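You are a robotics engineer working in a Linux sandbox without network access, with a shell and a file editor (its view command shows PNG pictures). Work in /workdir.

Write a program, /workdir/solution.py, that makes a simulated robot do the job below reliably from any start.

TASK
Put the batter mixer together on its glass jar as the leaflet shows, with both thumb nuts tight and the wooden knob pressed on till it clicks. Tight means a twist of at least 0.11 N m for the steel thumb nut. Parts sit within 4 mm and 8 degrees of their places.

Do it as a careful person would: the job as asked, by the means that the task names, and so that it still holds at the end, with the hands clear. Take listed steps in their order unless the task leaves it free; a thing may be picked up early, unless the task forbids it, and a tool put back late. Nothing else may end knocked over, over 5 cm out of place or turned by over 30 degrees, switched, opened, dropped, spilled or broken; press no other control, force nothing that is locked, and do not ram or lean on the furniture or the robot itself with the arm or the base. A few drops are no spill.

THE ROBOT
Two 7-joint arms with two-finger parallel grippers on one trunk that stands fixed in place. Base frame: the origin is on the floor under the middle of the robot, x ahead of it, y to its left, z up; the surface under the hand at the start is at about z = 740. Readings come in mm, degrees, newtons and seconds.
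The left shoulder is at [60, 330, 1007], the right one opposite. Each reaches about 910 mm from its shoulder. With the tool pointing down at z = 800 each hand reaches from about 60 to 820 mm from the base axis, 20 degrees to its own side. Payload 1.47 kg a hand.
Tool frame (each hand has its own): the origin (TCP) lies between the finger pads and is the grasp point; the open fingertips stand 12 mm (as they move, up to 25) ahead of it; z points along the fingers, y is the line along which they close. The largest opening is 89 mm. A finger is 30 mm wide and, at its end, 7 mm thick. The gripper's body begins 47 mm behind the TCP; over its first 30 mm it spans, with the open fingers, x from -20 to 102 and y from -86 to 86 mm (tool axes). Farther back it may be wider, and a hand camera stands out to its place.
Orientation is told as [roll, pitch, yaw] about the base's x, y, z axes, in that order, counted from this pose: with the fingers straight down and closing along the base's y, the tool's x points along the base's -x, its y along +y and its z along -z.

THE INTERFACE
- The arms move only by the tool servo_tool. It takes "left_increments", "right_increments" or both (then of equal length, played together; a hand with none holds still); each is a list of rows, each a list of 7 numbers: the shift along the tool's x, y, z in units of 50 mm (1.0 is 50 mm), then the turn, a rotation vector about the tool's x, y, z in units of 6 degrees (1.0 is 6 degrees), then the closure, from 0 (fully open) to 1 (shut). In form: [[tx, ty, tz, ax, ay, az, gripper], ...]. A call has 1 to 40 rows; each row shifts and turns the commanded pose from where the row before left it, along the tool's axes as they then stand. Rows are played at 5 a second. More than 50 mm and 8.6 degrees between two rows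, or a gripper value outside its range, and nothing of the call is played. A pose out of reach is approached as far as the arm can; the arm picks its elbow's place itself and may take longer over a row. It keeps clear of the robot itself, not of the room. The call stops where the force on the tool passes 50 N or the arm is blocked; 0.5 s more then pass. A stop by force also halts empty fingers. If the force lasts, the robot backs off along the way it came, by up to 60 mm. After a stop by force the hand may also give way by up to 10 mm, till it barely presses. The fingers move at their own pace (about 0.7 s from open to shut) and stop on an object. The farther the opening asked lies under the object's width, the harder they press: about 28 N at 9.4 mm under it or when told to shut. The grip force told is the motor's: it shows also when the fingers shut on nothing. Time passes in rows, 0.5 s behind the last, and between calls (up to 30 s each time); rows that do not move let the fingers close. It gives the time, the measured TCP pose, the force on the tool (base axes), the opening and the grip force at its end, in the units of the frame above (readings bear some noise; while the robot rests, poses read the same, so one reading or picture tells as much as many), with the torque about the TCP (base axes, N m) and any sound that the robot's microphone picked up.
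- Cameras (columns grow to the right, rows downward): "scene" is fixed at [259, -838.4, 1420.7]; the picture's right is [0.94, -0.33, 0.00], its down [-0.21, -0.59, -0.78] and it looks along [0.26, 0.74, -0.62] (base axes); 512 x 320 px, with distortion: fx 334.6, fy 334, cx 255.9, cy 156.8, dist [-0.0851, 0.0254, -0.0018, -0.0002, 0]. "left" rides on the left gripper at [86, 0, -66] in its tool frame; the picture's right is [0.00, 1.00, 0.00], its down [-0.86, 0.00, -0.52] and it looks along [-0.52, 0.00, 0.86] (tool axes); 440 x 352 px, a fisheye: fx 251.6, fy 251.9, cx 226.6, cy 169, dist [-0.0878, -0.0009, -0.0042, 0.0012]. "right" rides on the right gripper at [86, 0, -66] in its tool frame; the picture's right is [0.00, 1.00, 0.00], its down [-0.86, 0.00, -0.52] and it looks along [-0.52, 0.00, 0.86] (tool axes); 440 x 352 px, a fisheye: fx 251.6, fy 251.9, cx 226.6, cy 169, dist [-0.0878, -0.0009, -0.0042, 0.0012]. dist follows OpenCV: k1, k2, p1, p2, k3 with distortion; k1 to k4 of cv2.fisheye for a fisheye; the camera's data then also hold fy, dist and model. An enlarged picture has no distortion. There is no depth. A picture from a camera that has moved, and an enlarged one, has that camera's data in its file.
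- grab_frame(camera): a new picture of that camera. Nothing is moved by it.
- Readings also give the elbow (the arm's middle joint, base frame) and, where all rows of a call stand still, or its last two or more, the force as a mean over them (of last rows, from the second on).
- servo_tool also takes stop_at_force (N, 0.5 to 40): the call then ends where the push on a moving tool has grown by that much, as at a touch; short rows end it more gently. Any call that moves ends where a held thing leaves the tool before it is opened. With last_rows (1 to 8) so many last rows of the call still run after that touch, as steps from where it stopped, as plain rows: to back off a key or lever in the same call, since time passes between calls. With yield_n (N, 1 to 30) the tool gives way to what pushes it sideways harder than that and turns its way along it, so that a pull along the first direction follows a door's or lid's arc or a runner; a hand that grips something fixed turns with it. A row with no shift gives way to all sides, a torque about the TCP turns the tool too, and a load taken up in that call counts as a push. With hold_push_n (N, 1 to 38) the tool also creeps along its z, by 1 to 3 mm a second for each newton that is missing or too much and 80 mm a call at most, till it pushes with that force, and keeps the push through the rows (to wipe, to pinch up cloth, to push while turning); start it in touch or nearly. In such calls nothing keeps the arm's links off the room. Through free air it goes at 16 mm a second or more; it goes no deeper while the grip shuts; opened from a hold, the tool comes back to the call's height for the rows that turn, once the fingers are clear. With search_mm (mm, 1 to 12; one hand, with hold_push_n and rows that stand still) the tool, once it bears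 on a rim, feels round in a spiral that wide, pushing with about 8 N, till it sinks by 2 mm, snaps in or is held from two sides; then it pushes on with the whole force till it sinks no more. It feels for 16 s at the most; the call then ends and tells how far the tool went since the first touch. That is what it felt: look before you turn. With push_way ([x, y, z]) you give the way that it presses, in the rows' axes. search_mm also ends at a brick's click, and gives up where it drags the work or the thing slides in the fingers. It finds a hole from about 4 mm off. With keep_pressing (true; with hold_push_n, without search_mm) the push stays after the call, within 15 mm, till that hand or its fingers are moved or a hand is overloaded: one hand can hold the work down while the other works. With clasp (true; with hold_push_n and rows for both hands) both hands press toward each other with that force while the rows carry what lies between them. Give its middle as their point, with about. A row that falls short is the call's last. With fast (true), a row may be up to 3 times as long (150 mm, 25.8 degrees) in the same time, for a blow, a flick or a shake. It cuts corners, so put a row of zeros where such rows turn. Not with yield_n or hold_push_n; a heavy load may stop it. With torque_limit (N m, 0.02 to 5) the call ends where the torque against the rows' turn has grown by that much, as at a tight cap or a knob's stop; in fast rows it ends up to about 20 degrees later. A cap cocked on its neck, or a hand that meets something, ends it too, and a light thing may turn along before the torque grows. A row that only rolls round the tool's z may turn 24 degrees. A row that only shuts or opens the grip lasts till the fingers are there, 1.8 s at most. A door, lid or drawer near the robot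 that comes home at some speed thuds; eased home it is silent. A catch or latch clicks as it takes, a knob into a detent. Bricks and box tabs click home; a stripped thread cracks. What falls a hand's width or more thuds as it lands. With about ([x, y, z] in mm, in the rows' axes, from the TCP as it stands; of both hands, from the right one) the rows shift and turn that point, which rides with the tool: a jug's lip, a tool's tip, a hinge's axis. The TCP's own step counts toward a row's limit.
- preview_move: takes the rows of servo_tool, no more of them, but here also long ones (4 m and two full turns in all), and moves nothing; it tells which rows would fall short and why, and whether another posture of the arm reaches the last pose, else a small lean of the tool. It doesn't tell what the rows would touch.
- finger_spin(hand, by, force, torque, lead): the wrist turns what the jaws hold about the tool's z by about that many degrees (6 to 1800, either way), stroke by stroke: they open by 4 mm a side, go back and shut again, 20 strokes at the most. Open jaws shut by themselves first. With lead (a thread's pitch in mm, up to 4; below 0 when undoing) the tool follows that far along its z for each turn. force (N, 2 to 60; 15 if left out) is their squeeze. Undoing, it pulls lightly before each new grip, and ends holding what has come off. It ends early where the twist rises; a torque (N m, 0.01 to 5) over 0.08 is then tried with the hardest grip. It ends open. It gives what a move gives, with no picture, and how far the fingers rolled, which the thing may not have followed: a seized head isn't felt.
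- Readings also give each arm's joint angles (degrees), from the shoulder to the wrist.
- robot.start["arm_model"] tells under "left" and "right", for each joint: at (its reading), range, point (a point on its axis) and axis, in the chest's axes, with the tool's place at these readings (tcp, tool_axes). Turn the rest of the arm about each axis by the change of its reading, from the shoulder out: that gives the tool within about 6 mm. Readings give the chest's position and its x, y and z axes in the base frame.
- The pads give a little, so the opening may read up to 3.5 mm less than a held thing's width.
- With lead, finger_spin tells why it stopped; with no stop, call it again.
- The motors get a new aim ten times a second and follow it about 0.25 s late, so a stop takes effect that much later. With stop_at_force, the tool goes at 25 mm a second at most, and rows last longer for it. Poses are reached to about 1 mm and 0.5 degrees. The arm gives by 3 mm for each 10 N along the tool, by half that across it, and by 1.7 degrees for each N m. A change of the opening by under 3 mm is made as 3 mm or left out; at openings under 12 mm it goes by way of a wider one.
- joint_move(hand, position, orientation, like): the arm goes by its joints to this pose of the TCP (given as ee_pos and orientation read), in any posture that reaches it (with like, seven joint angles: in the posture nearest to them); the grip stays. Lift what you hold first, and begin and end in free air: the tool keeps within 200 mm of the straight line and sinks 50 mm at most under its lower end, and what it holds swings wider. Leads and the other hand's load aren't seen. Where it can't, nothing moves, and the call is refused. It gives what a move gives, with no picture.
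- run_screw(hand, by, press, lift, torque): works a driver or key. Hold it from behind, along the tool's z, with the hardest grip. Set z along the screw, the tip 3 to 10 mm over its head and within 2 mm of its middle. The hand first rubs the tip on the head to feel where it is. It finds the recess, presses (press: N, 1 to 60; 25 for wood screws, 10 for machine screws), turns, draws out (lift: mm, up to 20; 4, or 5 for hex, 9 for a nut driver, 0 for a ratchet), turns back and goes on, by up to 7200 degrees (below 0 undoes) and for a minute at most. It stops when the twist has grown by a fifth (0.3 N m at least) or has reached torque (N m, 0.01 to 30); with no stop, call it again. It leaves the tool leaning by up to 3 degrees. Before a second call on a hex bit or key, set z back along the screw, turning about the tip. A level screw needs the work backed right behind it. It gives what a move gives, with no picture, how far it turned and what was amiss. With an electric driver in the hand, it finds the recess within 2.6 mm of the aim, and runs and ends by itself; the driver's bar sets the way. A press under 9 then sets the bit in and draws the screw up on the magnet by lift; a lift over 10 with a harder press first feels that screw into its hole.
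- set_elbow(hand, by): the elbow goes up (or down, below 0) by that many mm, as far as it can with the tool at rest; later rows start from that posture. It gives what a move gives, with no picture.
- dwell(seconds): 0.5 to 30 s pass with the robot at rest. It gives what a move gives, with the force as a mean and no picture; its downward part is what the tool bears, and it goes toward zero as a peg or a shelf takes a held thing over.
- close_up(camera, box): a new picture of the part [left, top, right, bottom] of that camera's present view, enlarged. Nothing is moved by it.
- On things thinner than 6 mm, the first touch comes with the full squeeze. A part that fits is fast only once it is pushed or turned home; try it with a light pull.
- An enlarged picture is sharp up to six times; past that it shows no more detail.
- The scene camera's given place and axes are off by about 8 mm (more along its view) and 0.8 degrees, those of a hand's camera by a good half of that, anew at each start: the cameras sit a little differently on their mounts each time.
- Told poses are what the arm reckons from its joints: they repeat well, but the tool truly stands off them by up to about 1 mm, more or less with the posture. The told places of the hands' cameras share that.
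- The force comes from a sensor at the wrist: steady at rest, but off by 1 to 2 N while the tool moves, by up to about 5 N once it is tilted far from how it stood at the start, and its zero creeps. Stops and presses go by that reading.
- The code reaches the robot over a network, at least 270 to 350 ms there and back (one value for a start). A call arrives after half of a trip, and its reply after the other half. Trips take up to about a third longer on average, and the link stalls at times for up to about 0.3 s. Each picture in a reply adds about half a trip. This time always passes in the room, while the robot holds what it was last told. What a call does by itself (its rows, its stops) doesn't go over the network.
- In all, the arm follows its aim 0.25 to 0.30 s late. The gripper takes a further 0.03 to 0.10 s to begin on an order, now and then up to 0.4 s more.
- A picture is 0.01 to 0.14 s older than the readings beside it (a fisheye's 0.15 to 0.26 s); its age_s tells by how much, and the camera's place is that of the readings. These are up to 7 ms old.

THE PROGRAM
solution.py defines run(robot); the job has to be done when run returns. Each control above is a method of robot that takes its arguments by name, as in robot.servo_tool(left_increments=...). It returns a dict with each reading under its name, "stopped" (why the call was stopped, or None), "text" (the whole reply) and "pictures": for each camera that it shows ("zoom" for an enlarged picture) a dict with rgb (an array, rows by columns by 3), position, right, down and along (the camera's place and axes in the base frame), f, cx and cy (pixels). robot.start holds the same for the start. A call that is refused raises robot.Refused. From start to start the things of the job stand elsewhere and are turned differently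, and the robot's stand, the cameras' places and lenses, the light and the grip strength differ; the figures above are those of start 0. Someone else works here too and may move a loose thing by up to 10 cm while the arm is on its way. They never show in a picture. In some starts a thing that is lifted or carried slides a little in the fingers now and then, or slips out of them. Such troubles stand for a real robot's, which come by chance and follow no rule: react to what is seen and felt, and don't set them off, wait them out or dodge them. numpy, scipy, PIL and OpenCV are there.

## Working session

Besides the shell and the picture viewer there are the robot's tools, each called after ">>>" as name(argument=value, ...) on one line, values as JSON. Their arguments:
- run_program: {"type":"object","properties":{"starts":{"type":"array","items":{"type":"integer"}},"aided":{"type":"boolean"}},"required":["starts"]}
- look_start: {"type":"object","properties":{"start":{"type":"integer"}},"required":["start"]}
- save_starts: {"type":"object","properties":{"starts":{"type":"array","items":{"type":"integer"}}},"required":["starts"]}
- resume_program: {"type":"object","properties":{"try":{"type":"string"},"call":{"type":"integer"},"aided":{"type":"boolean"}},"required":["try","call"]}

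Start 0 reads:
time_s: 0.0
left_ee_pos: [460.4, 47.1, 1003.9]
left_orientation: [0.0, 0.0, 0.0]
left_force: [0.0, 0.0, 0.0]
left_wrist_torque: [0.0, 0.0, 0.0]
left_finger_gap: 88.8
left_gripper_force: 0.0
left_joint angles: [26.5, 2.7, 8.9, 107.6, -0.4, 69.7, -144.4]
left_elbow: [115.2, 293.2, 1297.1]
right_ee_pos: [370.4, -277.9, 1119.2]
right_orientation: [0.0, 0.0, 0.0]
right_force: [0.0, 0.0, 0.0]
right_wrist_torque: [0.0, 0.0, 0.0]
right_finger_gap: 88.8
right_gripper_force: 0.1
right_joint angles: [75.6, -46.6, -38.8, 118.1, -27.5, 100.1, -138.5]
right_elbow: [46.0, -516.9, 1238.0]
chest position: [-0.1, -0.1, 1006.9]
chest axes: [[1.0, 0.0004, 0.0], [-0.0004, 1.0, 0.0], [0.0, 0.0, 1.0]]
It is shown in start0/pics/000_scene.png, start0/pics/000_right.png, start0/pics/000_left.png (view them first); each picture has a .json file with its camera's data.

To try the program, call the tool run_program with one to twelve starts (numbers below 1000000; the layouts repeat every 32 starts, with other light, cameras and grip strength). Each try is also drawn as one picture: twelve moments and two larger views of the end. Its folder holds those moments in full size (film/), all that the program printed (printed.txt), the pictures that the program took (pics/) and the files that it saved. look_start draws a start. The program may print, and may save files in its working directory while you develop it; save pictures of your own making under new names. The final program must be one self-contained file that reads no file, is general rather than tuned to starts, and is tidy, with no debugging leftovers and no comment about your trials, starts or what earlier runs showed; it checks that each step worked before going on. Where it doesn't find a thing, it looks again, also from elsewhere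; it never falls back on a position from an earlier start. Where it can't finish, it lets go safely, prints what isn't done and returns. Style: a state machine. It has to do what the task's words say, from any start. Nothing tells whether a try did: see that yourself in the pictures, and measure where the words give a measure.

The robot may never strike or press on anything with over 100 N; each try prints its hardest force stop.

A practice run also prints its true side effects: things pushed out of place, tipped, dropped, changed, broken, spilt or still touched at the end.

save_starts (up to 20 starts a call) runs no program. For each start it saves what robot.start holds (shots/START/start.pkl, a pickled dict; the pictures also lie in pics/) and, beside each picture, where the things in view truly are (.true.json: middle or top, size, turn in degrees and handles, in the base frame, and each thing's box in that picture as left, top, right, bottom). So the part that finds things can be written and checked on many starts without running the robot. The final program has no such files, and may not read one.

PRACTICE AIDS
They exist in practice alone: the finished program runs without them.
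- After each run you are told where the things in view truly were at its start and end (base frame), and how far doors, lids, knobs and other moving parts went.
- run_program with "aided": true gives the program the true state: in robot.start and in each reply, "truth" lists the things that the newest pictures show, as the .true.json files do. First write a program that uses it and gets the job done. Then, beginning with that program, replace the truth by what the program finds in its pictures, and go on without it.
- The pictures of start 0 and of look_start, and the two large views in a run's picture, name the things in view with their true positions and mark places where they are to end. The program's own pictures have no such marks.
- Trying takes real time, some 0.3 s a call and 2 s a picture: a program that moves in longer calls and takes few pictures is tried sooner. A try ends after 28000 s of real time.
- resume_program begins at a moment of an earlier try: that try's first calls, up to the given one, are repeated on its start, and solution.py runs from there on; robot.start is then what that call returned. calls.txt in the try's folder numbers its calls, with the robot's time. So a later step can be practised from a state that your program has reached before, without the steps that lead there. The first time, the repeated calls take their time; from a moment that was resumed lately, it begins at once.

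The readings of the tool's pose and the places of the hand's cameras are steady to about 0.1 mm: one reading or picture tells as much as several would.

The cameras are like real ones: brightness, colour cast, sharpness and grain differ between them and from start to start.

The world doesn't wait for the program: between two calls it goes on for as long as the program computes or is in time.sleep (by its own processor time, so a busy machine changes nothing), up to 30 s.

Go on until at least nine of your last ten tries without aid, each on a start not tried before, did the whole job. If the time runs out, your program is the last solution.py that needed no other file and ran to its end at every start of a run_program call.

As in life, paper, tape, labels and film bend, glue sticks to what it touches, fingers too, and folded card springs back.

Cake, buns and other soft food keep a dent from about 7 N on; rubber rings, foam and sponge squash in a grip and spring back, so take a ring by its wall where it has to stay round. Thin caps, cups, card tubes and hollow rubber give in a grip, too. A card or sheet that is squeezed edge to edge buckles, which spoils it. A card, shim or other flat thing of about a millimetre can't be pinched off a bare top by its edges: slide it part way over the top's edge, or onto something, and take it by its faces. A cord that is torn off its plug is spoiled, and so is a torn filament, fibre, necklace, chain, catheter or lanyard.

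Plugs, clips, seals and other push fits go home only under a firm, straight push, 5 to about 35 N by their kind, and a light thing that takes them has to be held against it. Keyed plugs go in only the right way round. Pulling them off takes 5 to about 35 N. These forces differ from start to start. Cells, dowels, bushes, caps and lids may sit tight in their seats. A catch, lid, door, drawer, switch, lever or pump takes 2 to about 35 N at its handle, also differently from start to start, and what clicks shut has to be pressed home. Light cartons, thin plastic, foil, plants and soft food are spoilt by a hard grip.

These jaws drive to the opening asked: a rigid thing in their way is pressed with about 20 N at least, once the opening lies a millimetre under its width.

```bash
cd /workdir && ls -laR . | head -50 && cat start0/pics/*.json; nproc; free -g; python3 -c "import sys,numpy,scipy,cv2;print(sys.version,numpy.__version__,scipy.__version__,cv2.__version__)"
```

```text
.:
total 16
drwxr-xr-x  4 agent agent 4096 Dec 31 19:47 .
drwxr-xr-x 22 root  root  4096 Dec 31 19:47 ..
drwxr-xr-x  2 agent agent 4096 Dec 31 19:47 pics
drwxr-xr-x  3 agent agent 4096 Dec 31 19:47 start0

./pics:
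total 8
drwxr-xr-x 2 agent agent 4096 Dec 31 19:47 .
drwxr-xr-x 4 agent agent 4096 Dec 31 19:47 ..

./start0:
total 12
drwxr-xr-x 3 agent agent 4096 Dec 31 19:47 .
drwxr-xr-x 4 agent agent 4096 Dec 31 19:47 ..
drwxr-xr-x 2 agent agent 4096 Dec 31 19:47 pics

./start0/pics:
total 708
drwxr-xr-x 2 agent agent   4096 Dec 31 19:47 .
drwxr-xr-x 3 agent agent   4096 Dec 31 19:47 ..
-rw-r--r-- 1 agent agent    269 Jan  1  1970 000_left.json
-rw-r--r-- 1 agent agent 220496 Jan  1  1970 000_left.png
-rw-r--r-- 1 agent agent    265 Jan  1  1970 000_right.json
-rw-r--r-- 1 agent agent 222816 Jan  1  1970 000_right.png
-rw-r--r-- 1 agent agent    276 Jan  1  1970 000_scene.json
-rw-r--r-- 1 agent agent 254565 Jan  1  1970 000_scene.png
{"position": [374.4, 45.5, 1069.5], "right": [-0.0011, 1.0, -0.0006], "down": [0.8566, 0.0013, 0.516], "along": [0.516, 0.0002, -0.8566], "f": 251.6, "cx": 226.6, "cy": 169.0, "fy": 251.9, "dist": [-0.0878, -0.0009, -0.0042, 0.0012], "model": "fisheye", "age_s": 0.185}{"position": [283.1, -278.6, 1185.4], "right": [0.0002, 1.0, 0.0001], "down": [0.8566, -0.0001, 0.516], "along": [0.516, 0.0, -0.8566], "f": 251.6, "cx": 226.6, "cy": 169.0, "fy": 251.9, "dist": [-0.0878, -0.0009, -0.0042, 0.0012], "model": "fisheye", "age_s": 0.2}{"position": [259.0, -838.4, 1420.7], "right": [0.9432, -0.3324, 0.0], "down": [-0.2068, -0.587, -0.7827], "along": [0.2601, 0.7382, -0.6224], "f": 334.6, "cx": 255.9, "cy": 156.8, "fy": 334.0, "dist": [-0.0851, 0.0254, -0.0018, -0.0002, 0], "model": "radial", "age_s": 0.098}2
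               total        used        free      shared  buff/cache   available
Mem:               3           0           3           0           0           3
Swap:              0           0           0
3.13.15 (main, Aug  5 2026, 12:25:43) [GCC 15.3.0] 2.3.5 1.16.1 4.12.0
```

View /workdir/start0/pics/000_scene.png

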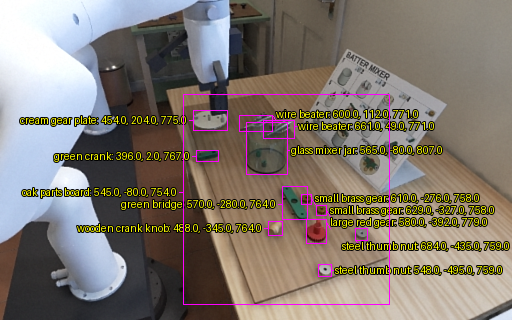

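View /workdir/start0/pics/000_right.png

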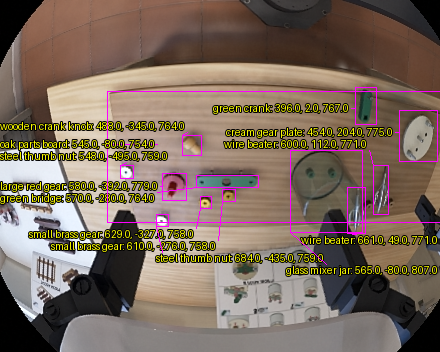

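View /workdir/start0/pics/000_left.png

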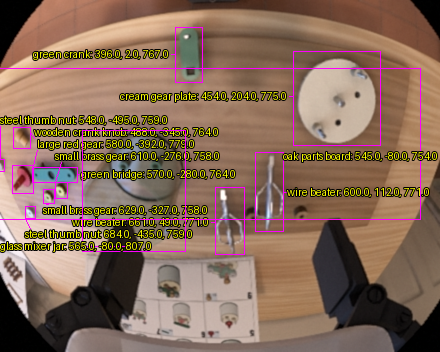

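>>> save_starts(starts=[0,1,2,3,4,5,6,7,8,9,10,11,12,13,14,15])

```text
shots/0: start.pkl, pics/000_scene.true.json, pics/000_right.true.json, pics/000_left.true.json
shots/1: start.pkl, pics/000_scene.true.json, pics/000_right.true.json, pics/000_left.true.json
shots/2: start.pkl, pics/000_scene.true.json, pics/000_right.true.json, pics/000_left.true.json
shots/3: start.pkl, pics/000_scene.true.json, pics/000_right.true.json, pics/000_left.true.json
shots/4: start.pkl, pics/000_scene.true.json, pics/000_right.true.json, pics/000_left.true.json
shots/5: start.pkl, pics/000_scene.true.json, pics/000_right.true.json, pics/000_left.true.json
shots/6: start.pkl, pics/000_scene.true.json, pics/000_right.true.json, pics/000_left.true.json
shots/7: start.pkl, pics/000_scene.true.json, pics/000_right.true.json, pics/000_left.true.json
shots/8: start.pkl, pics/000_scene.true.json, pics/000_right.true.json, pics/000_left.true.json
shots/9: start.pkl, pics/000_scene.true.json, pics/000_right.true.json, pics/000_left.true.json
shots/10: start.pkl, pics/000_scene.true.json, pics/000_right.true.json, pics/000_left.true.json
shots/11: start.pkl, pics/000_scene.true.json, pics/000_right.true.json, pics/000_left.true.json
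shots/12: start.pkl, pics/000_scene.true.json, pics/000_right.true.json, pics/000_left.true.json
shots/13: start.pkl, pics/000_scene.true.json, pics/000_right.true.json, pics/000_left.true.json
shots/14: start.pkl, pics/000_scene.true.json, pics/000_right.true.json, pics/000_left.true.json
shots/15: start.pkl, pics/000_scene.true.json, pics/000_right.true.json, pics/000_left.true.json
```

```bash
cd /workdir && ls -R shots | head -30; cat shots/0/pics/*scene.true.json; python3 -c "
import pickle
d=pickle.load(open('shots/0/start.pkl','rb'))
for k,v in d.items():
    if k=='pictures':
        for c,p in v.items(): print(c,{a:(b if a!='rgb' else b.shape) for a,b in p.items()})
    else: print(k,repr(v))
"
```

```text
shots:
0
1
10
11
12
13
14
15
2
3
4
5
6
7
8
9

shots/0:
pics
start.pkl

shots/0/pics:
000_left.json
000_left.png
000_left.true.json
000_right.json
000_right.png
000_right.true.json
000_scene.json
{"time_s": 0.0, "things": [{"name": "wire beater", "centre": [600.0, 112.0, 771.0], "size": [45.0, 45.0, 126.0], "yaw": -89.0, "tilt": 106, "foot_top_z": [732.0, 811.0], "box": [239, 115, 272, 131]}, {"name": "wire beater", "centre": [661.0, 49.0, 771.0], "size": [45.0, 45.0, 126.0], "yaw": -81.0, "tilt": 106, "foot_top_z": [732.0, 811.0], "box": [263, 120, 294, 138]}, {"name": "cream gear plate", "centre": [454.0, 204.0, 775.0], "size": [126.0, 126.0, 46.0], "yaw": 150.0, "tilt": 0, "foot_top_z": [752.0, 798.0], "box": [193, 110, 227, 130]}, {"name": "small brass gear", "centre": [629.0, -327.0, 758.0], "size": [23.0, 23.0, 12.0], "yaw": 141.0, "tilt": 0, "foot_top_z": [752.0, 764.0], "box": [316, 205, 326, 215]}, {"name": "small brass gear", "centre": [610.0, -276.0, 758.0], "size": [23.0, 23.0, 12.0], "yaw": 177.0, "tilt": 0, "foot_top_z": [752.0, 764.0], "box": [301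, 194, 311, 204]}, {"name": "large red gear", "centre": [580.0, -392.0, 779.0], "size": [47.0, 47.0, 54.0], "yaw": -116.0, "tilt": 0, "foot_top_z": [752.0, 806.0], "box": [306, 219, 326, 243]}, {"name": "green bridge", "centre": [570.0, -280.0, 764.0], "size": [126.0, 28.0, 8.0], "yaw": -90.0, "tilt": 0, "foot_top_z": [760.0, 768.0], "box": [282, 186, 307, 219]}, {"name": "green crank", "centre": [396.0, 2.0, 767.0], "size": [70.0, 22.0, 30.0], "yaw": -178.0, "tilt": 0, "foot_top_z": [752.0, 782.0], "box": [196, 150, 218, 161]}, {"name": "steel thumb nut", "centre": [548.0, -495.0, 759.0], "size": [27.0, 27.0, 14.0], "yaw": 65.0, "tilt": 0, "foot_top_z": [752.0, 766.0], "box": [318, 264, 331, 276]}, {"name": "steel thumb nut", "centre": [684.0, -435.0, 759.0], "size": [27.0, 27.0, 14.0], "yaw": -1.0, "tilt": 0, "foot_top_z": [752.0, 766.0], "box": [355, 228, 367, 240]}, {"name": "wooden crank knob", "centre": [488.0, -345.0, 764.0], "size": [25.0, 25.0, 36.0], "yaw": 107.0, "tilt": 80, "foot_top_z": [744.0, 783.0], "box": [268, 221, 282, 235]}, {"name": "glass mixer jar", "centre": [565.0, -80.0, 807.0], "size": [122.0, 122.0, 110.0], "yaw": -90.0, "tilt": 0, "foot_top_z": [752.0, 862.0], "box": [246, 122, 287, 174]}, {"name": "oak parts board", "centre": [545.0, -80.0, 754.0], "size": [860.0, 340.0, 28.0], "yaw": -90.0, "tilt": 0, "foot_top_z": [740.0, 768.0], "box": [183, 94, 389, 304]}]}stopped None
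text 'time_s: 0.0\nleft_ee_pos: [460.4, 47.1, 1003.9]\nleft_orientation: [0.0, 0.0, 0.0]\nleft_force: [0.0, 0.0, 0.0]\nleft_wrist_torque: [0.0, 0.0, 0.0]\nleft_finger_gap: 88.8\nleft_gripper_force: 0.0\nleft_joint angles: [26.5, 2.7, 8.9, 107.6, -0.4, 69.7, -144.4]\nleft_elbow: [115.2, 293.2, 1297.1]\nright_ee_pos: [370.4, -277.9, 1119.2]\nright_orientation: [0.0, 0.0, 0.0]\nright_force: [0.0, 0.0, 0.0]\nright_wrist_torque: [0.0, 0.0, 0.0]\nright_finger_gap: 88.8\nright_gripper_force: 0.1\nright_joint angles: [75.6, -46.6, -38.8, 118.1, -27.5, 100.1, -138.5]\nright_elbow: [46.0, -516.9, 1238.0]\nchest position: [-0.1, -0.1, 1006.9]\nchest axes: [[1.0, 0.0004, 0.0], [-0.0004, 1.0, 0.0], [0.0, 0.0, 1.0]]'
time_s 0.0
left_ee_pos [460.4, 47.1, 1003.9]
left_orientation [0.0, 0.0, 0.0]
left_force [0.0, 0.0, 0.0]
left_wrist_torque [0.0, 0.0, 0.0]
left_finger_gap 88.8
left_gripper_force 0.0
left_joint angles [26.5, 2.7, 8.9, 107.6, -0.4, 69.7, -144.4]
left_elbow [115.2, 293.2, 1297.1]
right_ee_pos [370.4, -277.9, 1119.2]
right_orientation [0.0, 0.0, 0.0]
right_force [0.0, 0.0, 0.0]
right_wrist_torque [0.0, 0.0, 0.0]
right_finger_gap 88.8
right_gripper_force 0.1
right_joint angles [75.6, -46.6, -38.8, 118.1, -27.5, 100.1, -138.5]
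right_elbow [46.0, -516.9, 1238.0]
chest position [-0.1, -0.1, 1006.9]
chest axes [[1.0, 0.0004, 0.0], [-0.0004, 1.0, 0.0], [0.0, 0.0, 1.0]]
scene {'position': array([ 259. , -838.4, 1420.7]), 'right': array([ 0.9432, -0.3324,  0.    ]), 'down': array([-0.2068, -0.587 , -0.7827]), 'along': array([ 0.2601,  0.7382, -0.6224]), 'f': 334.6, 'cx': 255.9, 'cy': 156.8, 'fy': 334.0, 'dist': array([-0.0851,  0.0254, -0.0018, -0.0002,  0.    ]), 'model': 'radial', 'age_s': 0.098, 'rgb': (320, 512, 3)}
right {'position': array([ 283.1, -278.6, 1185.4]), 'right': array([2.e-04, 1.e+00, 1.e-04]), 'down': array([ 8.566e-01, -1.000e-04,  5.160e-01]), 'along': array([ 0.516 ,  0.    , -0.8566]), 'f': 251.6, 'cx': 226.6, 'cy': 169.0, 'fy': 251.9, 'dist': array([-0.0878, -0.0009, -0.0042,  0.0012]), 'model': 'fisheye', 'age_s': 0.2, 'rgb': (352, 440, 3)}
left {'position': array([ 374.4,   45.5, 1069.5]), 'right': array([-1.1e-03,  1.0e+00, -6.0e-04]), 'down': array([0.8566, 0.0013, 0.516 ]), 'along': array([ 5.160e-01,  2.000e-04, -8.566e-01]), 'f': 251.6, 'cx': 226.6, 'cy': 169.0, 'fy': 251.9, 'dist': array([-0.0878, -0.0009, -0.0042,  0.0012]), 'model': 'fisheye', 'age_s': 0.185, 'rgb': (352, 440, 3)}
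arm_model {'left': {'at': [26.5, 2.72, 8.94, 107.64, -0.44, 69.68, -144.39], 'range': [[-175.0, 175.0], [-116.0, 118.0], [-175.0, 175.0], [-3.0, 181.0], [-175.0, 175.0], [-95.0, 178.0], [-175.0, 175.0]], 'point': [[60.0, 330.0, 0.0], [60.0, 330.0, 0.0], [72.5, 323.8, 292.7], [115.2, 293.4, 290.2], [398.6, 91.3, 243.8], [398.6, 91.3, 243.8], [460.4, 47.1, 146.8]], 'axis': [[0.0, 0.0, -1.0], [0.4463, 0.8949, 0.0], [-0.0425, 0.0212, -0.9989], [0.5797, 0.8148, -0.0074], [-0.7625, 0.5457, 0.3475], [0.5819, 0.8132, -0.0002], [0.0003, 0.0, 1.0]], 'slides': [False, False, False, False, False, False, False], 'tcp': [460.3, 47.1, -3.0], 'tool_axes': [[-1.0, -0.0004, 0.0003], [-0.0004, 1.0, 0.0], [-0.0003, 0.0, -1.0]]}, 'right': {'at': [75.63, -46.58, -38.79, 118.09, -27.5, 100.11, -138.48], 'range': [[-175.0, 175.0], [-116.0, 118.0], [-175.0, 175.0], [-3.0, 181.0], [-175.0, 175.0], [-95.0, 178.0], [-175.0, 175.0]], 'point': [[60.0, -330.0, 0.0], [60.0, -330.0, 0.0], [7.2, -536.2, 201.4], [46.0, -517.1, 231.1], [313.3, -328.7, 359.0], [313.3, -328.7, 359.0], [370.3, -278.3, 262.0]], 'axis': [[0.0, 0.0, 1.0], [-0.9687, 0.2483, 0.0], [-0.1803, -0.7036, 0.6873], [-0.6481, 0.6106, 0.4551], [0.7376, 0.6519, 0.1759], [-0.6623, 0.7493, 0.0006], [-0.0001, 0.0008, -1.0]], 'slides': [False, False, False, False, False, False, False], 'tcp': [370.2, -278.2, 112.2], 'tool_axes': [[-1.0, 0.0007, 0.0001], [0.0007, 1.0, 0.0008], [-0.0001, 0.0008, -1.0]]}}
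```

```bash
cd /workdir && ls && python3 -c "
import json,pickle
for s in range(16):
    d=pickle.load(open(f'shots/{s}/start.pkl','rb'))
    print('---',s,d['left_ee_pos'],d['right_ee_pos'],d['left_orientation'],d['right_orientation'],d['pictures']['scene']['position'], d['chest position'])
    seen={}
    for c in ['scene','left','right']:
        for t in json.load(open(f'shots/{s}/pics/000_{c}.true.json'))['things']:
            seen[(t['name'],tuple(t['centre']))]=t
    if s<8:
      for t in seen.values(): print('  ',t['name'],t['centre'],t['size'],t['yaw'],t['tilt'])
"
```

```text
pics
shots
start0
--- 0 [460.4, 47.1, 1003.9] [370.4, -277.9, 1119.2] [0.0, 0.0, 0.0] [0.0, 0.0, 0.0] [ 259.  -838.4 1420.7] [-0.1, -0.1, 1006.9]
   wire beater [600.0, 112.0, 771.0] [45.0, 45.0, 126.0] -89.0 106
   wire beater [661.0, 49.0, 771.0] [45.0, 45.0, 126.0] -81.0 106
   cream gear plate [454.0, 204.0, 775.0] [126.0, 126.0, 46.0] 150.0 0
   small brass gear [629.0, -327.0, 758.0] [23.0, 23.0, 12.0] 141.0 0
   small brass gear [610.0, -276.0, 758.0] [23.0, 23.0, 12.0] 177.0 0
   large red gear [580.0, -392.0, 779.0] [47.0, 47.0, 54.0] -116.0 0
   green bridge [570.0, -280.0, 764.0] [126.0, 28.0, 8.0] -90.0 0
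   green crank [396.0, 2.0, 767.0] [70.0, 22.0, 30.0] -178.0 0
   steel thumb nut [548.0, -495.0, 759.0] [27.0, 27.0, 14.0] 65.0 0
   steel thumb nut [684.0, -435.0, 759.0] [27.0, 27.0, 14.0] -1.0 0
   wooden crank knob [488.0, -345.0, 764.0] [25.0, 25.0, 36.0] 107.0 80
   glass mixer jar [565.0, -80.0, 807.0] [122.0, 122.0, 110.0] -90.0 0
   oak parts board [545.0, -80.0, 754.0] [860.0, 340.0, 28.0] -90.0 0
--- 1 [385.6, 333.3, 1115.5] [452.5, -97.2, 1046.8] [0.0, 0.0, -0.1] [0.0, 0.0, 0.0] [ 302.2 -942.  1740. ] [-0.1, 0.1, 1007.0]
   wire beater [586.0, 463.0, 756.0] [45.0, 45.0, 126.0] -147.0 90
   wire beater [382.0, 263.0, 771.0] [45.0, 45.0, 126.0] -121.0 106
   cream gear plate [349.0, 413.0, 775.0] [126.0, 126.0, 46.0] 108.0 0
   small brass gear [268.0, -56.0, 758.0] [23.0, 23.0, 12.0] -175.0 0
   small brass gear [528.0, 129.0, 758.0] [23.0, 23.0, 12.0] -176.0 0
   large red gear [392.0, -258.0, 779.0] [47.0, 47.0, 54.0] 102.0 0
   green bridge [420.0, -80.0, 764.0] [126.0, 28.0, 8.0] -90.0 0
   green crank [244.0, 213.0, 767.0] [70.0, 22.0, 30.0] -10.0 0
   steel thumb nut [268.0, -230.0, 759.0] [27.0, 27.0, 14.0] 125.0 0
   steel thumb nut [490.0, -196.0, 759.0] [27.0, 27.0, 14.0] -45.0 0
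   wooden crank knob [339.0, -61.0, 764.0] [25.0, 25.0, 36.0] 21.0 80
   glass mixer jar [415.0, 120.0, 807.0] [122.0, 122.0, 110.0] -90.0 0
   oak parts board [395.0, 120.0, 754.0] [860.0, 340.0, 28.0] -90.0 0
   leaflet [740.0, 30.0, 873.0] [420.0, 193.0, 265.0] -74.0 0
--- 2 [425.8, 182.3, 1082.3] [376.8, -106.8, 1121.1] [0.1, 0.0, 0.2] [0.4, 0.1, -0.3] [ 252.4 -663.1 1525.8] [-0.1, -0.1, 1007.1]
   wire beater [512.0, 404.0, 771.0] [45.0, 45.0, 126.0] 54.0 106
   wire beater [591.0, 258.0, 755.0] [45.0, 45.0, 126.0] 17.0 92
   cream gear plate [346.0, 392.0, 775.0] [126.0, 126.0, 46.0] -154.0 0
   small brass gear [284.0, -166.0, 758.0] [23.0, 23.0, 12.0] 88.0 0
   small brass gear [505.0, 81.0, 758.0] [23.0, 23.0, 12.0] 164.0 0
   large red gear [495.0, -286.0, 779.0] [47.0, 47.0, 54.0] 33.0 0
   green bridge [420.0, -130.0, 764.0] [126.0, 28.0, 8.0] -90.0 0
   green crank [224.0, -67.0, 767.0] [70.0, 22.0, 30.0] 18.0 0
   steel thumb nut [232.0, -265.0, 759.0] [27.0, 27.0, 14.0] -59.0 0
   steel thumb nut [343.0, -284.0, 759.0] [27.0, 27.0, 14.0] 91.0 0
   wooden crank knob [599.0, -250.0, 752.0] [25.0, 25.0, 36.0] 45.0 80
   glass mixer jar [415.0, 70.0, 807.0] [122.0, 122.0, 110.0] -90.0 0
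   oak parts board [395.0, 70.0, 754.0] [860.0, 340.0, 28.0] -90.0 0
   leaflet [727.0, -31.0, 873.0] [420.0, 193.0, 265.0] -88.0 0
--- 3 [341.9, 190.2, 1119.9] [488.3, -95.5, 1052.8] [0.0, 0.0, 0.0] [0.1, -0.1, 0.0] [ 235.2  748.8 1565.2] [-0.1, 0.0, 1007.0]
   wire beater [551.0, 256.0, 771.0] [45.0, 45.0, 126.0] -16.0 106
   wire beater [444.0, 245.0, 771.0] [45.0, 45.0, 126.0] 128.0 106
   cream gear plate [484.0, 446.0, 775.0] [126.0, 126.0, 46.0] 26.0 0
   small brass gear [329.0, -115.0, 758.0] [23.0, 23.0, 12.0] 162.0 0
   small brass gear [477.0, -69.0, 758.0] [23.0, 23.0, 12.0] -179.0 0
   large red gear [540.0, -170.0, 779.0] [47.0, 47.0, 54.0] -105.0 0
   green bridge [420.0, -80.0, 764.0] [126.0, 28.0, 8.0] -90.0 0
   green crank [302.0, -48.0, 767.0] [70.0, 22.0, 30.0] 21.0 0
   steel thumb nut [297.0, -168.0, 759.0] [27.0, 27.0, 14.0] -32.0 0
   steel thumb nut [362.0, -254.0, 759.0] [27.0, 27.0, 14.0] 32.0 0
   wooden crank knob [196.0, -45.0, 752.0] [25.0, 25.0, 36.0] -156.0 81
   glass mixer jar [415.0, 120.0, 807.0] [122.0, 122.0, 110.0] -90.0 0
   leaflet [733.0, 40.0, 873.0] [420.0, 193.0, 265.0] -95.0 0
   oak parts board [395.0, 120.0, 754.0] [860.0, 340.0, 28.0] -90.0 0
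--- 4 [456.0, 79.2, 1034.3] [453.7, -344.8, 1040.7] [0.0, 0.0, 0.0] [0.0, 0.0, 0.0] [ 261.6  647.  1391.9] [0.2, 0.0, 1006.9]
   wire beater [734.0, 194.0, 756.0] [45.0, 45.0, 126.0] -102.0 90
   wire beater [671.0, 40.0, 773.0] [45.0, 45.0, 126.0] -169.0 91
   cream gear plate [460.0, 194.0, 775.0] [126.0, 126.0, 46.0] 12.0 0
   small brass gear [531.0, -269.0, 758.0] [23.0, 23.0, 12.0] -84.0 0
   small brass gear [667.0, -36.0, 758.0] [23.0, 23.0, 12.0] 1.0 0
   large red gear [685.0, -400.0, 779.0] [47.0, 47.0, 54.0] -142.0 0
   green bridge [570.0, -280.0, 764.0] [126.0, 28.0, 8.0] -90.0 0
   green crank [698.0, -140.0, 767.0] [70.0, 22.0, 30.0] -109.0 0
   steel thumb nut [560.0, -469.0, 759.0] [27.0, 27.0, 14.0] 98.0 0
   steel thumb nut [496.0, -479.0, 759.0] [27.0, 27.0, 14.0] -156.0 0
   wooden crank knob [348.0, -306.0, 752.0] [25.0, 25.0, 36.0] -153.0 80
   glass mixer jar [565.0, -80.0, 807.0] [122.0, 122.0, 110.0] -90.0 0
   oak parts board [545.0, -80.0, 754.0] [860.0, 340.0, 28.0] -90.0 0
--- 5 [358.0, 158.9, 1109.2] [367.4, -136.2, 1106.5] [0.0, 0.0, 0.0] [0.0, 0.0, 0.1] [ 281.  -550.2 1587.5] [0.0, -0.1, 1006.9]
   wire beater [676.0, 221.0, 759.0] [45.0, 45.0, 126.0] 164.0 93
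   wire beater [667.0, 296.0, 767.0] [45.0, 45.0, 126.0] 98.0 94
   cream gear plate [479.0, 246.0, 775.0] [126.0, 126.0, 46.0] -56.0 0
   small brass gear [677.0, -6.0, 746.0] [23.0, 23.0, 12.0] -67.0 0
   small brass gear [652.0, 113.0, 758.0] [23.0, 23.0, 12.0] -97.0 0
   large red gear [491.0, -373.0, 779.0] [47.0, 47.0, 54.0] 54.0 0
   green bridge [520.0, -180.0, 764.0] [126.0, 28.0, 8.0] -90.0 0
   green crank [675.0, -263.0, 764.0] [70.0, 22.0, 30.0] 42.0 20
   steel thumb nut [604.0, -267.0, 759.0] [27.0, 27.0, 14.0] -121.0 0
   steel thumb nut [607.0, -338.0, 759.0] [27.0, 27.0, 14.0] 36.0 0
   wooden crank knob [642.0, -87.0, 764.0] [25.0, 25.0, 36.0] -60.0 80
   glass mixer jar [515.0, 20.0, 807.0] [122.0, 122.0, 110.0] -90.0 0
   oak parts board [495.0, 20.0, 754.0] [860.0, 340.0, 28.0] -90.0 0
--- 6 [388.9, 43.7, 1095.5] [379.4, -265.2, 1121.8] [0.0, 0.0, 0.1] [0.0, 0.0, 0.0] [ 220.3 -795.3 1390.9] [0.1, 0.1, 1007.0]
   wire beater [383.0, 12.0, 771.0] [45.0, 45.0, 126.0] 163.0 106
   wire beater [585.0, 88.0, 771.0] [45.0, 45.0, 126.0] -146.0 106
   cream gear plate [477.0, 278.0, 775.0] [126.0, 126.0, 46.0] 62.0 0
   small brass gear [655.0, -91.0, 758.0] [23.0, 23.0, 12.0] -154.0 0
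   small brass gear [582.0, -220.0, 758.0] [23.0, 23.0, 12.0] 89.0 0
   large red gear [634.0, -376.0, 779.0] [47.0, 47.0, 54.0] 159.0 0
   green bridge [520.0, -230.0, 764.0] [126.0, 28.0, 8.0] -90.0 0
   green crank [479.0, 93.0, 767.0] [70.0, 22.0, 30.0] -145.0 0
   steel thumb nut [619.0, -313.0, 759.0] [27.0, 27.0, 14.0] 162.0 0
   steel thumb nut [382.0, -315.0, 759.0] [27.0, 27.0, 14.0] 51.0 0
   wooden crank knob [333.0, -182.0, 763.0] [25.0, 25.0, 36.0] -131.0 75
   glass mixer jar [515.0, -30.0, 807.0] [122.0, 122.0, 110.0] -90.0 0
   oak parts board [495.0, -30.0, 754.0] [860.0, 340.0, 28.0] -90.0 0
--- 7 [351.9, 171.8, 1112.3] [446.7, -122.0, 1030.9] [0.0, 0.0, 0.0] [0.0, 0.0, 0.0] [ 112.2  302.7 2165.6] [-0.0, -0.0, 1007.1]
   wire beater [539.0, 330.0, 771.0] [45.0, 45.0, 126.0] 28.0 106
   wire beater [710.0, 403.0, 755.0] [45.0, 45.0, 126.0] 168.0 92
   cream gear plate [377.0, 218.0, 775.0] [126.0, 126.0, 46.0] 169.0 0
   small brass gear [326.0, -171.0, 758.0] [23.0, 23.0, 12.0] -93.0 0
   small brass gear [658.0, 159.0, 758.0] [23.0, 23.0, 12.0] 51.0 0
   large red gear [470.0, -285.0, 779.0] [47.0, 47.0, 54.0] 100.0 0
   green bridge [520.0, -130.0, 764.0] [126.0, 28.0, 8.0] -90.0 0
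   green crank [353.0, 94.0, 767.0] [70.0, 22.0, 30.0] -123.0 0
   steel thumb nut [395.0, -254.0, 759.0] [27.0, 27.0, 14.0] -164.0 0
   steel thumb nut [396.0, -328.0, 759.0] [27.0, 27.0, 14.0] -174.0 0
   wooden crank knob [386.0, -70.0, 764.0] [25.0, 25.0, 36.0] -145.0 80
   glass mixer jar [515.0, 70.0, 807.0] [122.0, 122.0, 110.0] -90.0 0
   oak parts board [495.0, 70.0, 754.0] [860.0, 340.0, 28.0] -90.0 0
--- 8 [381.2, 88.7, 1085.5] [486.2, -318.5, 1042.5] [0.1, 0.0, 0.0] [0.0, 0.0, 0.1] [ 213.2  632.9 1478. ] [0.2, 0.0, 1006.9]
--- 9 [439.7, 145.4, 1038.5] [391.8, -246.1, 1074.9] [0.0, 0.0, 0.1] [0.1, 0.0, 0.0] [ -32.  -367.2 1661.8] [0.1, -0.2, 1007.0]
--- 10 [408.8, 216.9, 1085.9] [360.6, -151.3, 1089.2] [0.0, 0.0, 0.0] [0.0, 0.1, 0.1] [ 350.9 -587.8 1563.6] [0.0, 0.0, 1006.9]
--- 11 [477.0, 122.5, 1045.5] [405.9, -221.9, 1025.7] [-0.1, 0.0, 0.1] [0.0, -0.1, 0.1] [ 277.7 -833.4 1827. ] [-0.1, -0.2, 1007.2]
--- 12 [379.4, 96.0, 1090.4] [423.2, -188.1, 1063.3] [0.1, 0.1, 0.1] [-0.1, 0.0, 0.0] [ 201.7 -719.3 1422.1] [-0.1, 0.0, 1006.9]
--- 13 [345.8, 183.9, 1112.9] [357.2, -160.5, 1112.6] [0.0, 0.0, 0.0] [0.0, 0.0, 0.0] [ 334.4  570.8 1685.9] [0.1, -0.1, 1006.7]
--- 14 [362.4, 147.6, 1113.9] [435.0, -158.4, 1056.3] [0.0, -0.1, 0.0] [0.0, -0.1, 0.0] [ 217.1 -980.3 1678.3] [-0.0, 0.0, 1006.9]
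--- 15 [439.7, 144.1, 1051.3] [353.6, -168.3, 1108.3] [0.0, 0.0, 0.0] [0.0, 0.0, 0.0] [ 389.  -819.1 1414.8] [0.1, 0.1, 1007.1]
```

>>> save_starts(starts=[16,17,18,19,20,21,22,23,24,25,26,27,28,29,30,31])

```text
shots/16: start.pkl, pics/000_scene.true.json, pics/000_right.true.json, pics/000_left.true.json
shots/17: start.pkl, pics/000_scene.true.json, pics/000_right.true.json, pics/000_left.true.json
shots/18: start.pkl, pics/000_scene.true.json, pics/000_right.true.json, pics/000_left.true.json
shots/19: start.pkl, pics/000_scene.true.json, pics/000_right.true.json, pics/000_left.true.json
shots/20: start.pkl, pics/000_scene.true.json, pics/000_right.true.json, pics/000_left.true.json
shots/21: start.pkl, pics/000_scene.true.json, pics/000_right.true.json, pics/000_left.true.json
shots/22: start.pkl, pics/000_scene.true.json, pics/000_right.true.json, pics/000_left.true.json
shots/23: start.pkl, pics/000_scene.true.json, pics/000_right.true.json, pics/000_left.true.json
shots/24: start.pkl, pics/000_scene.true.json, pics/000_right.true.json, pics/000_left.true.json
shots/25: start.pkl, pics/000_scene.true.json, pics/000_right.true.json, pics/000_left.true.json
shots/26: start.pkl, pics/000_scene.true.json, pics/000_right.true.json, pics/000_left.true.json
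shots/27: start.pkl, pics/000_scene.true.json, pics/000_right.true.json, pics/000_left.true.json
shots/28: start.pkl, pics/000_scene.true.json, pics/000_right.true.json, pics/000_left.true.json
shots/29: start.pkl, pics/000_scene.true.json, pics/000_right.true.json, pics/000_left.true.json
shots/30: start.pkl, pics/000_scene.true.json, pics/000_right.true.json, pics/000_left.true.json
shots/31: start.pkl, pics/000_scene.true.json, pics/000_right.true.json, pics/000_left.true.json
```

```bash
cd /workdir && mkdir -p dev && python3 -c "
import cv2,numpy as np
ims=[cv2.imread(f'shots/{s}/pics/000_scene.png') for s in range(12)]
cv2.imwrite('dev/m.png',np.vstack([np.hstack(ims[i:i+3]) for i in range(0,12,3)]))
"
```

```text
(no output)
```

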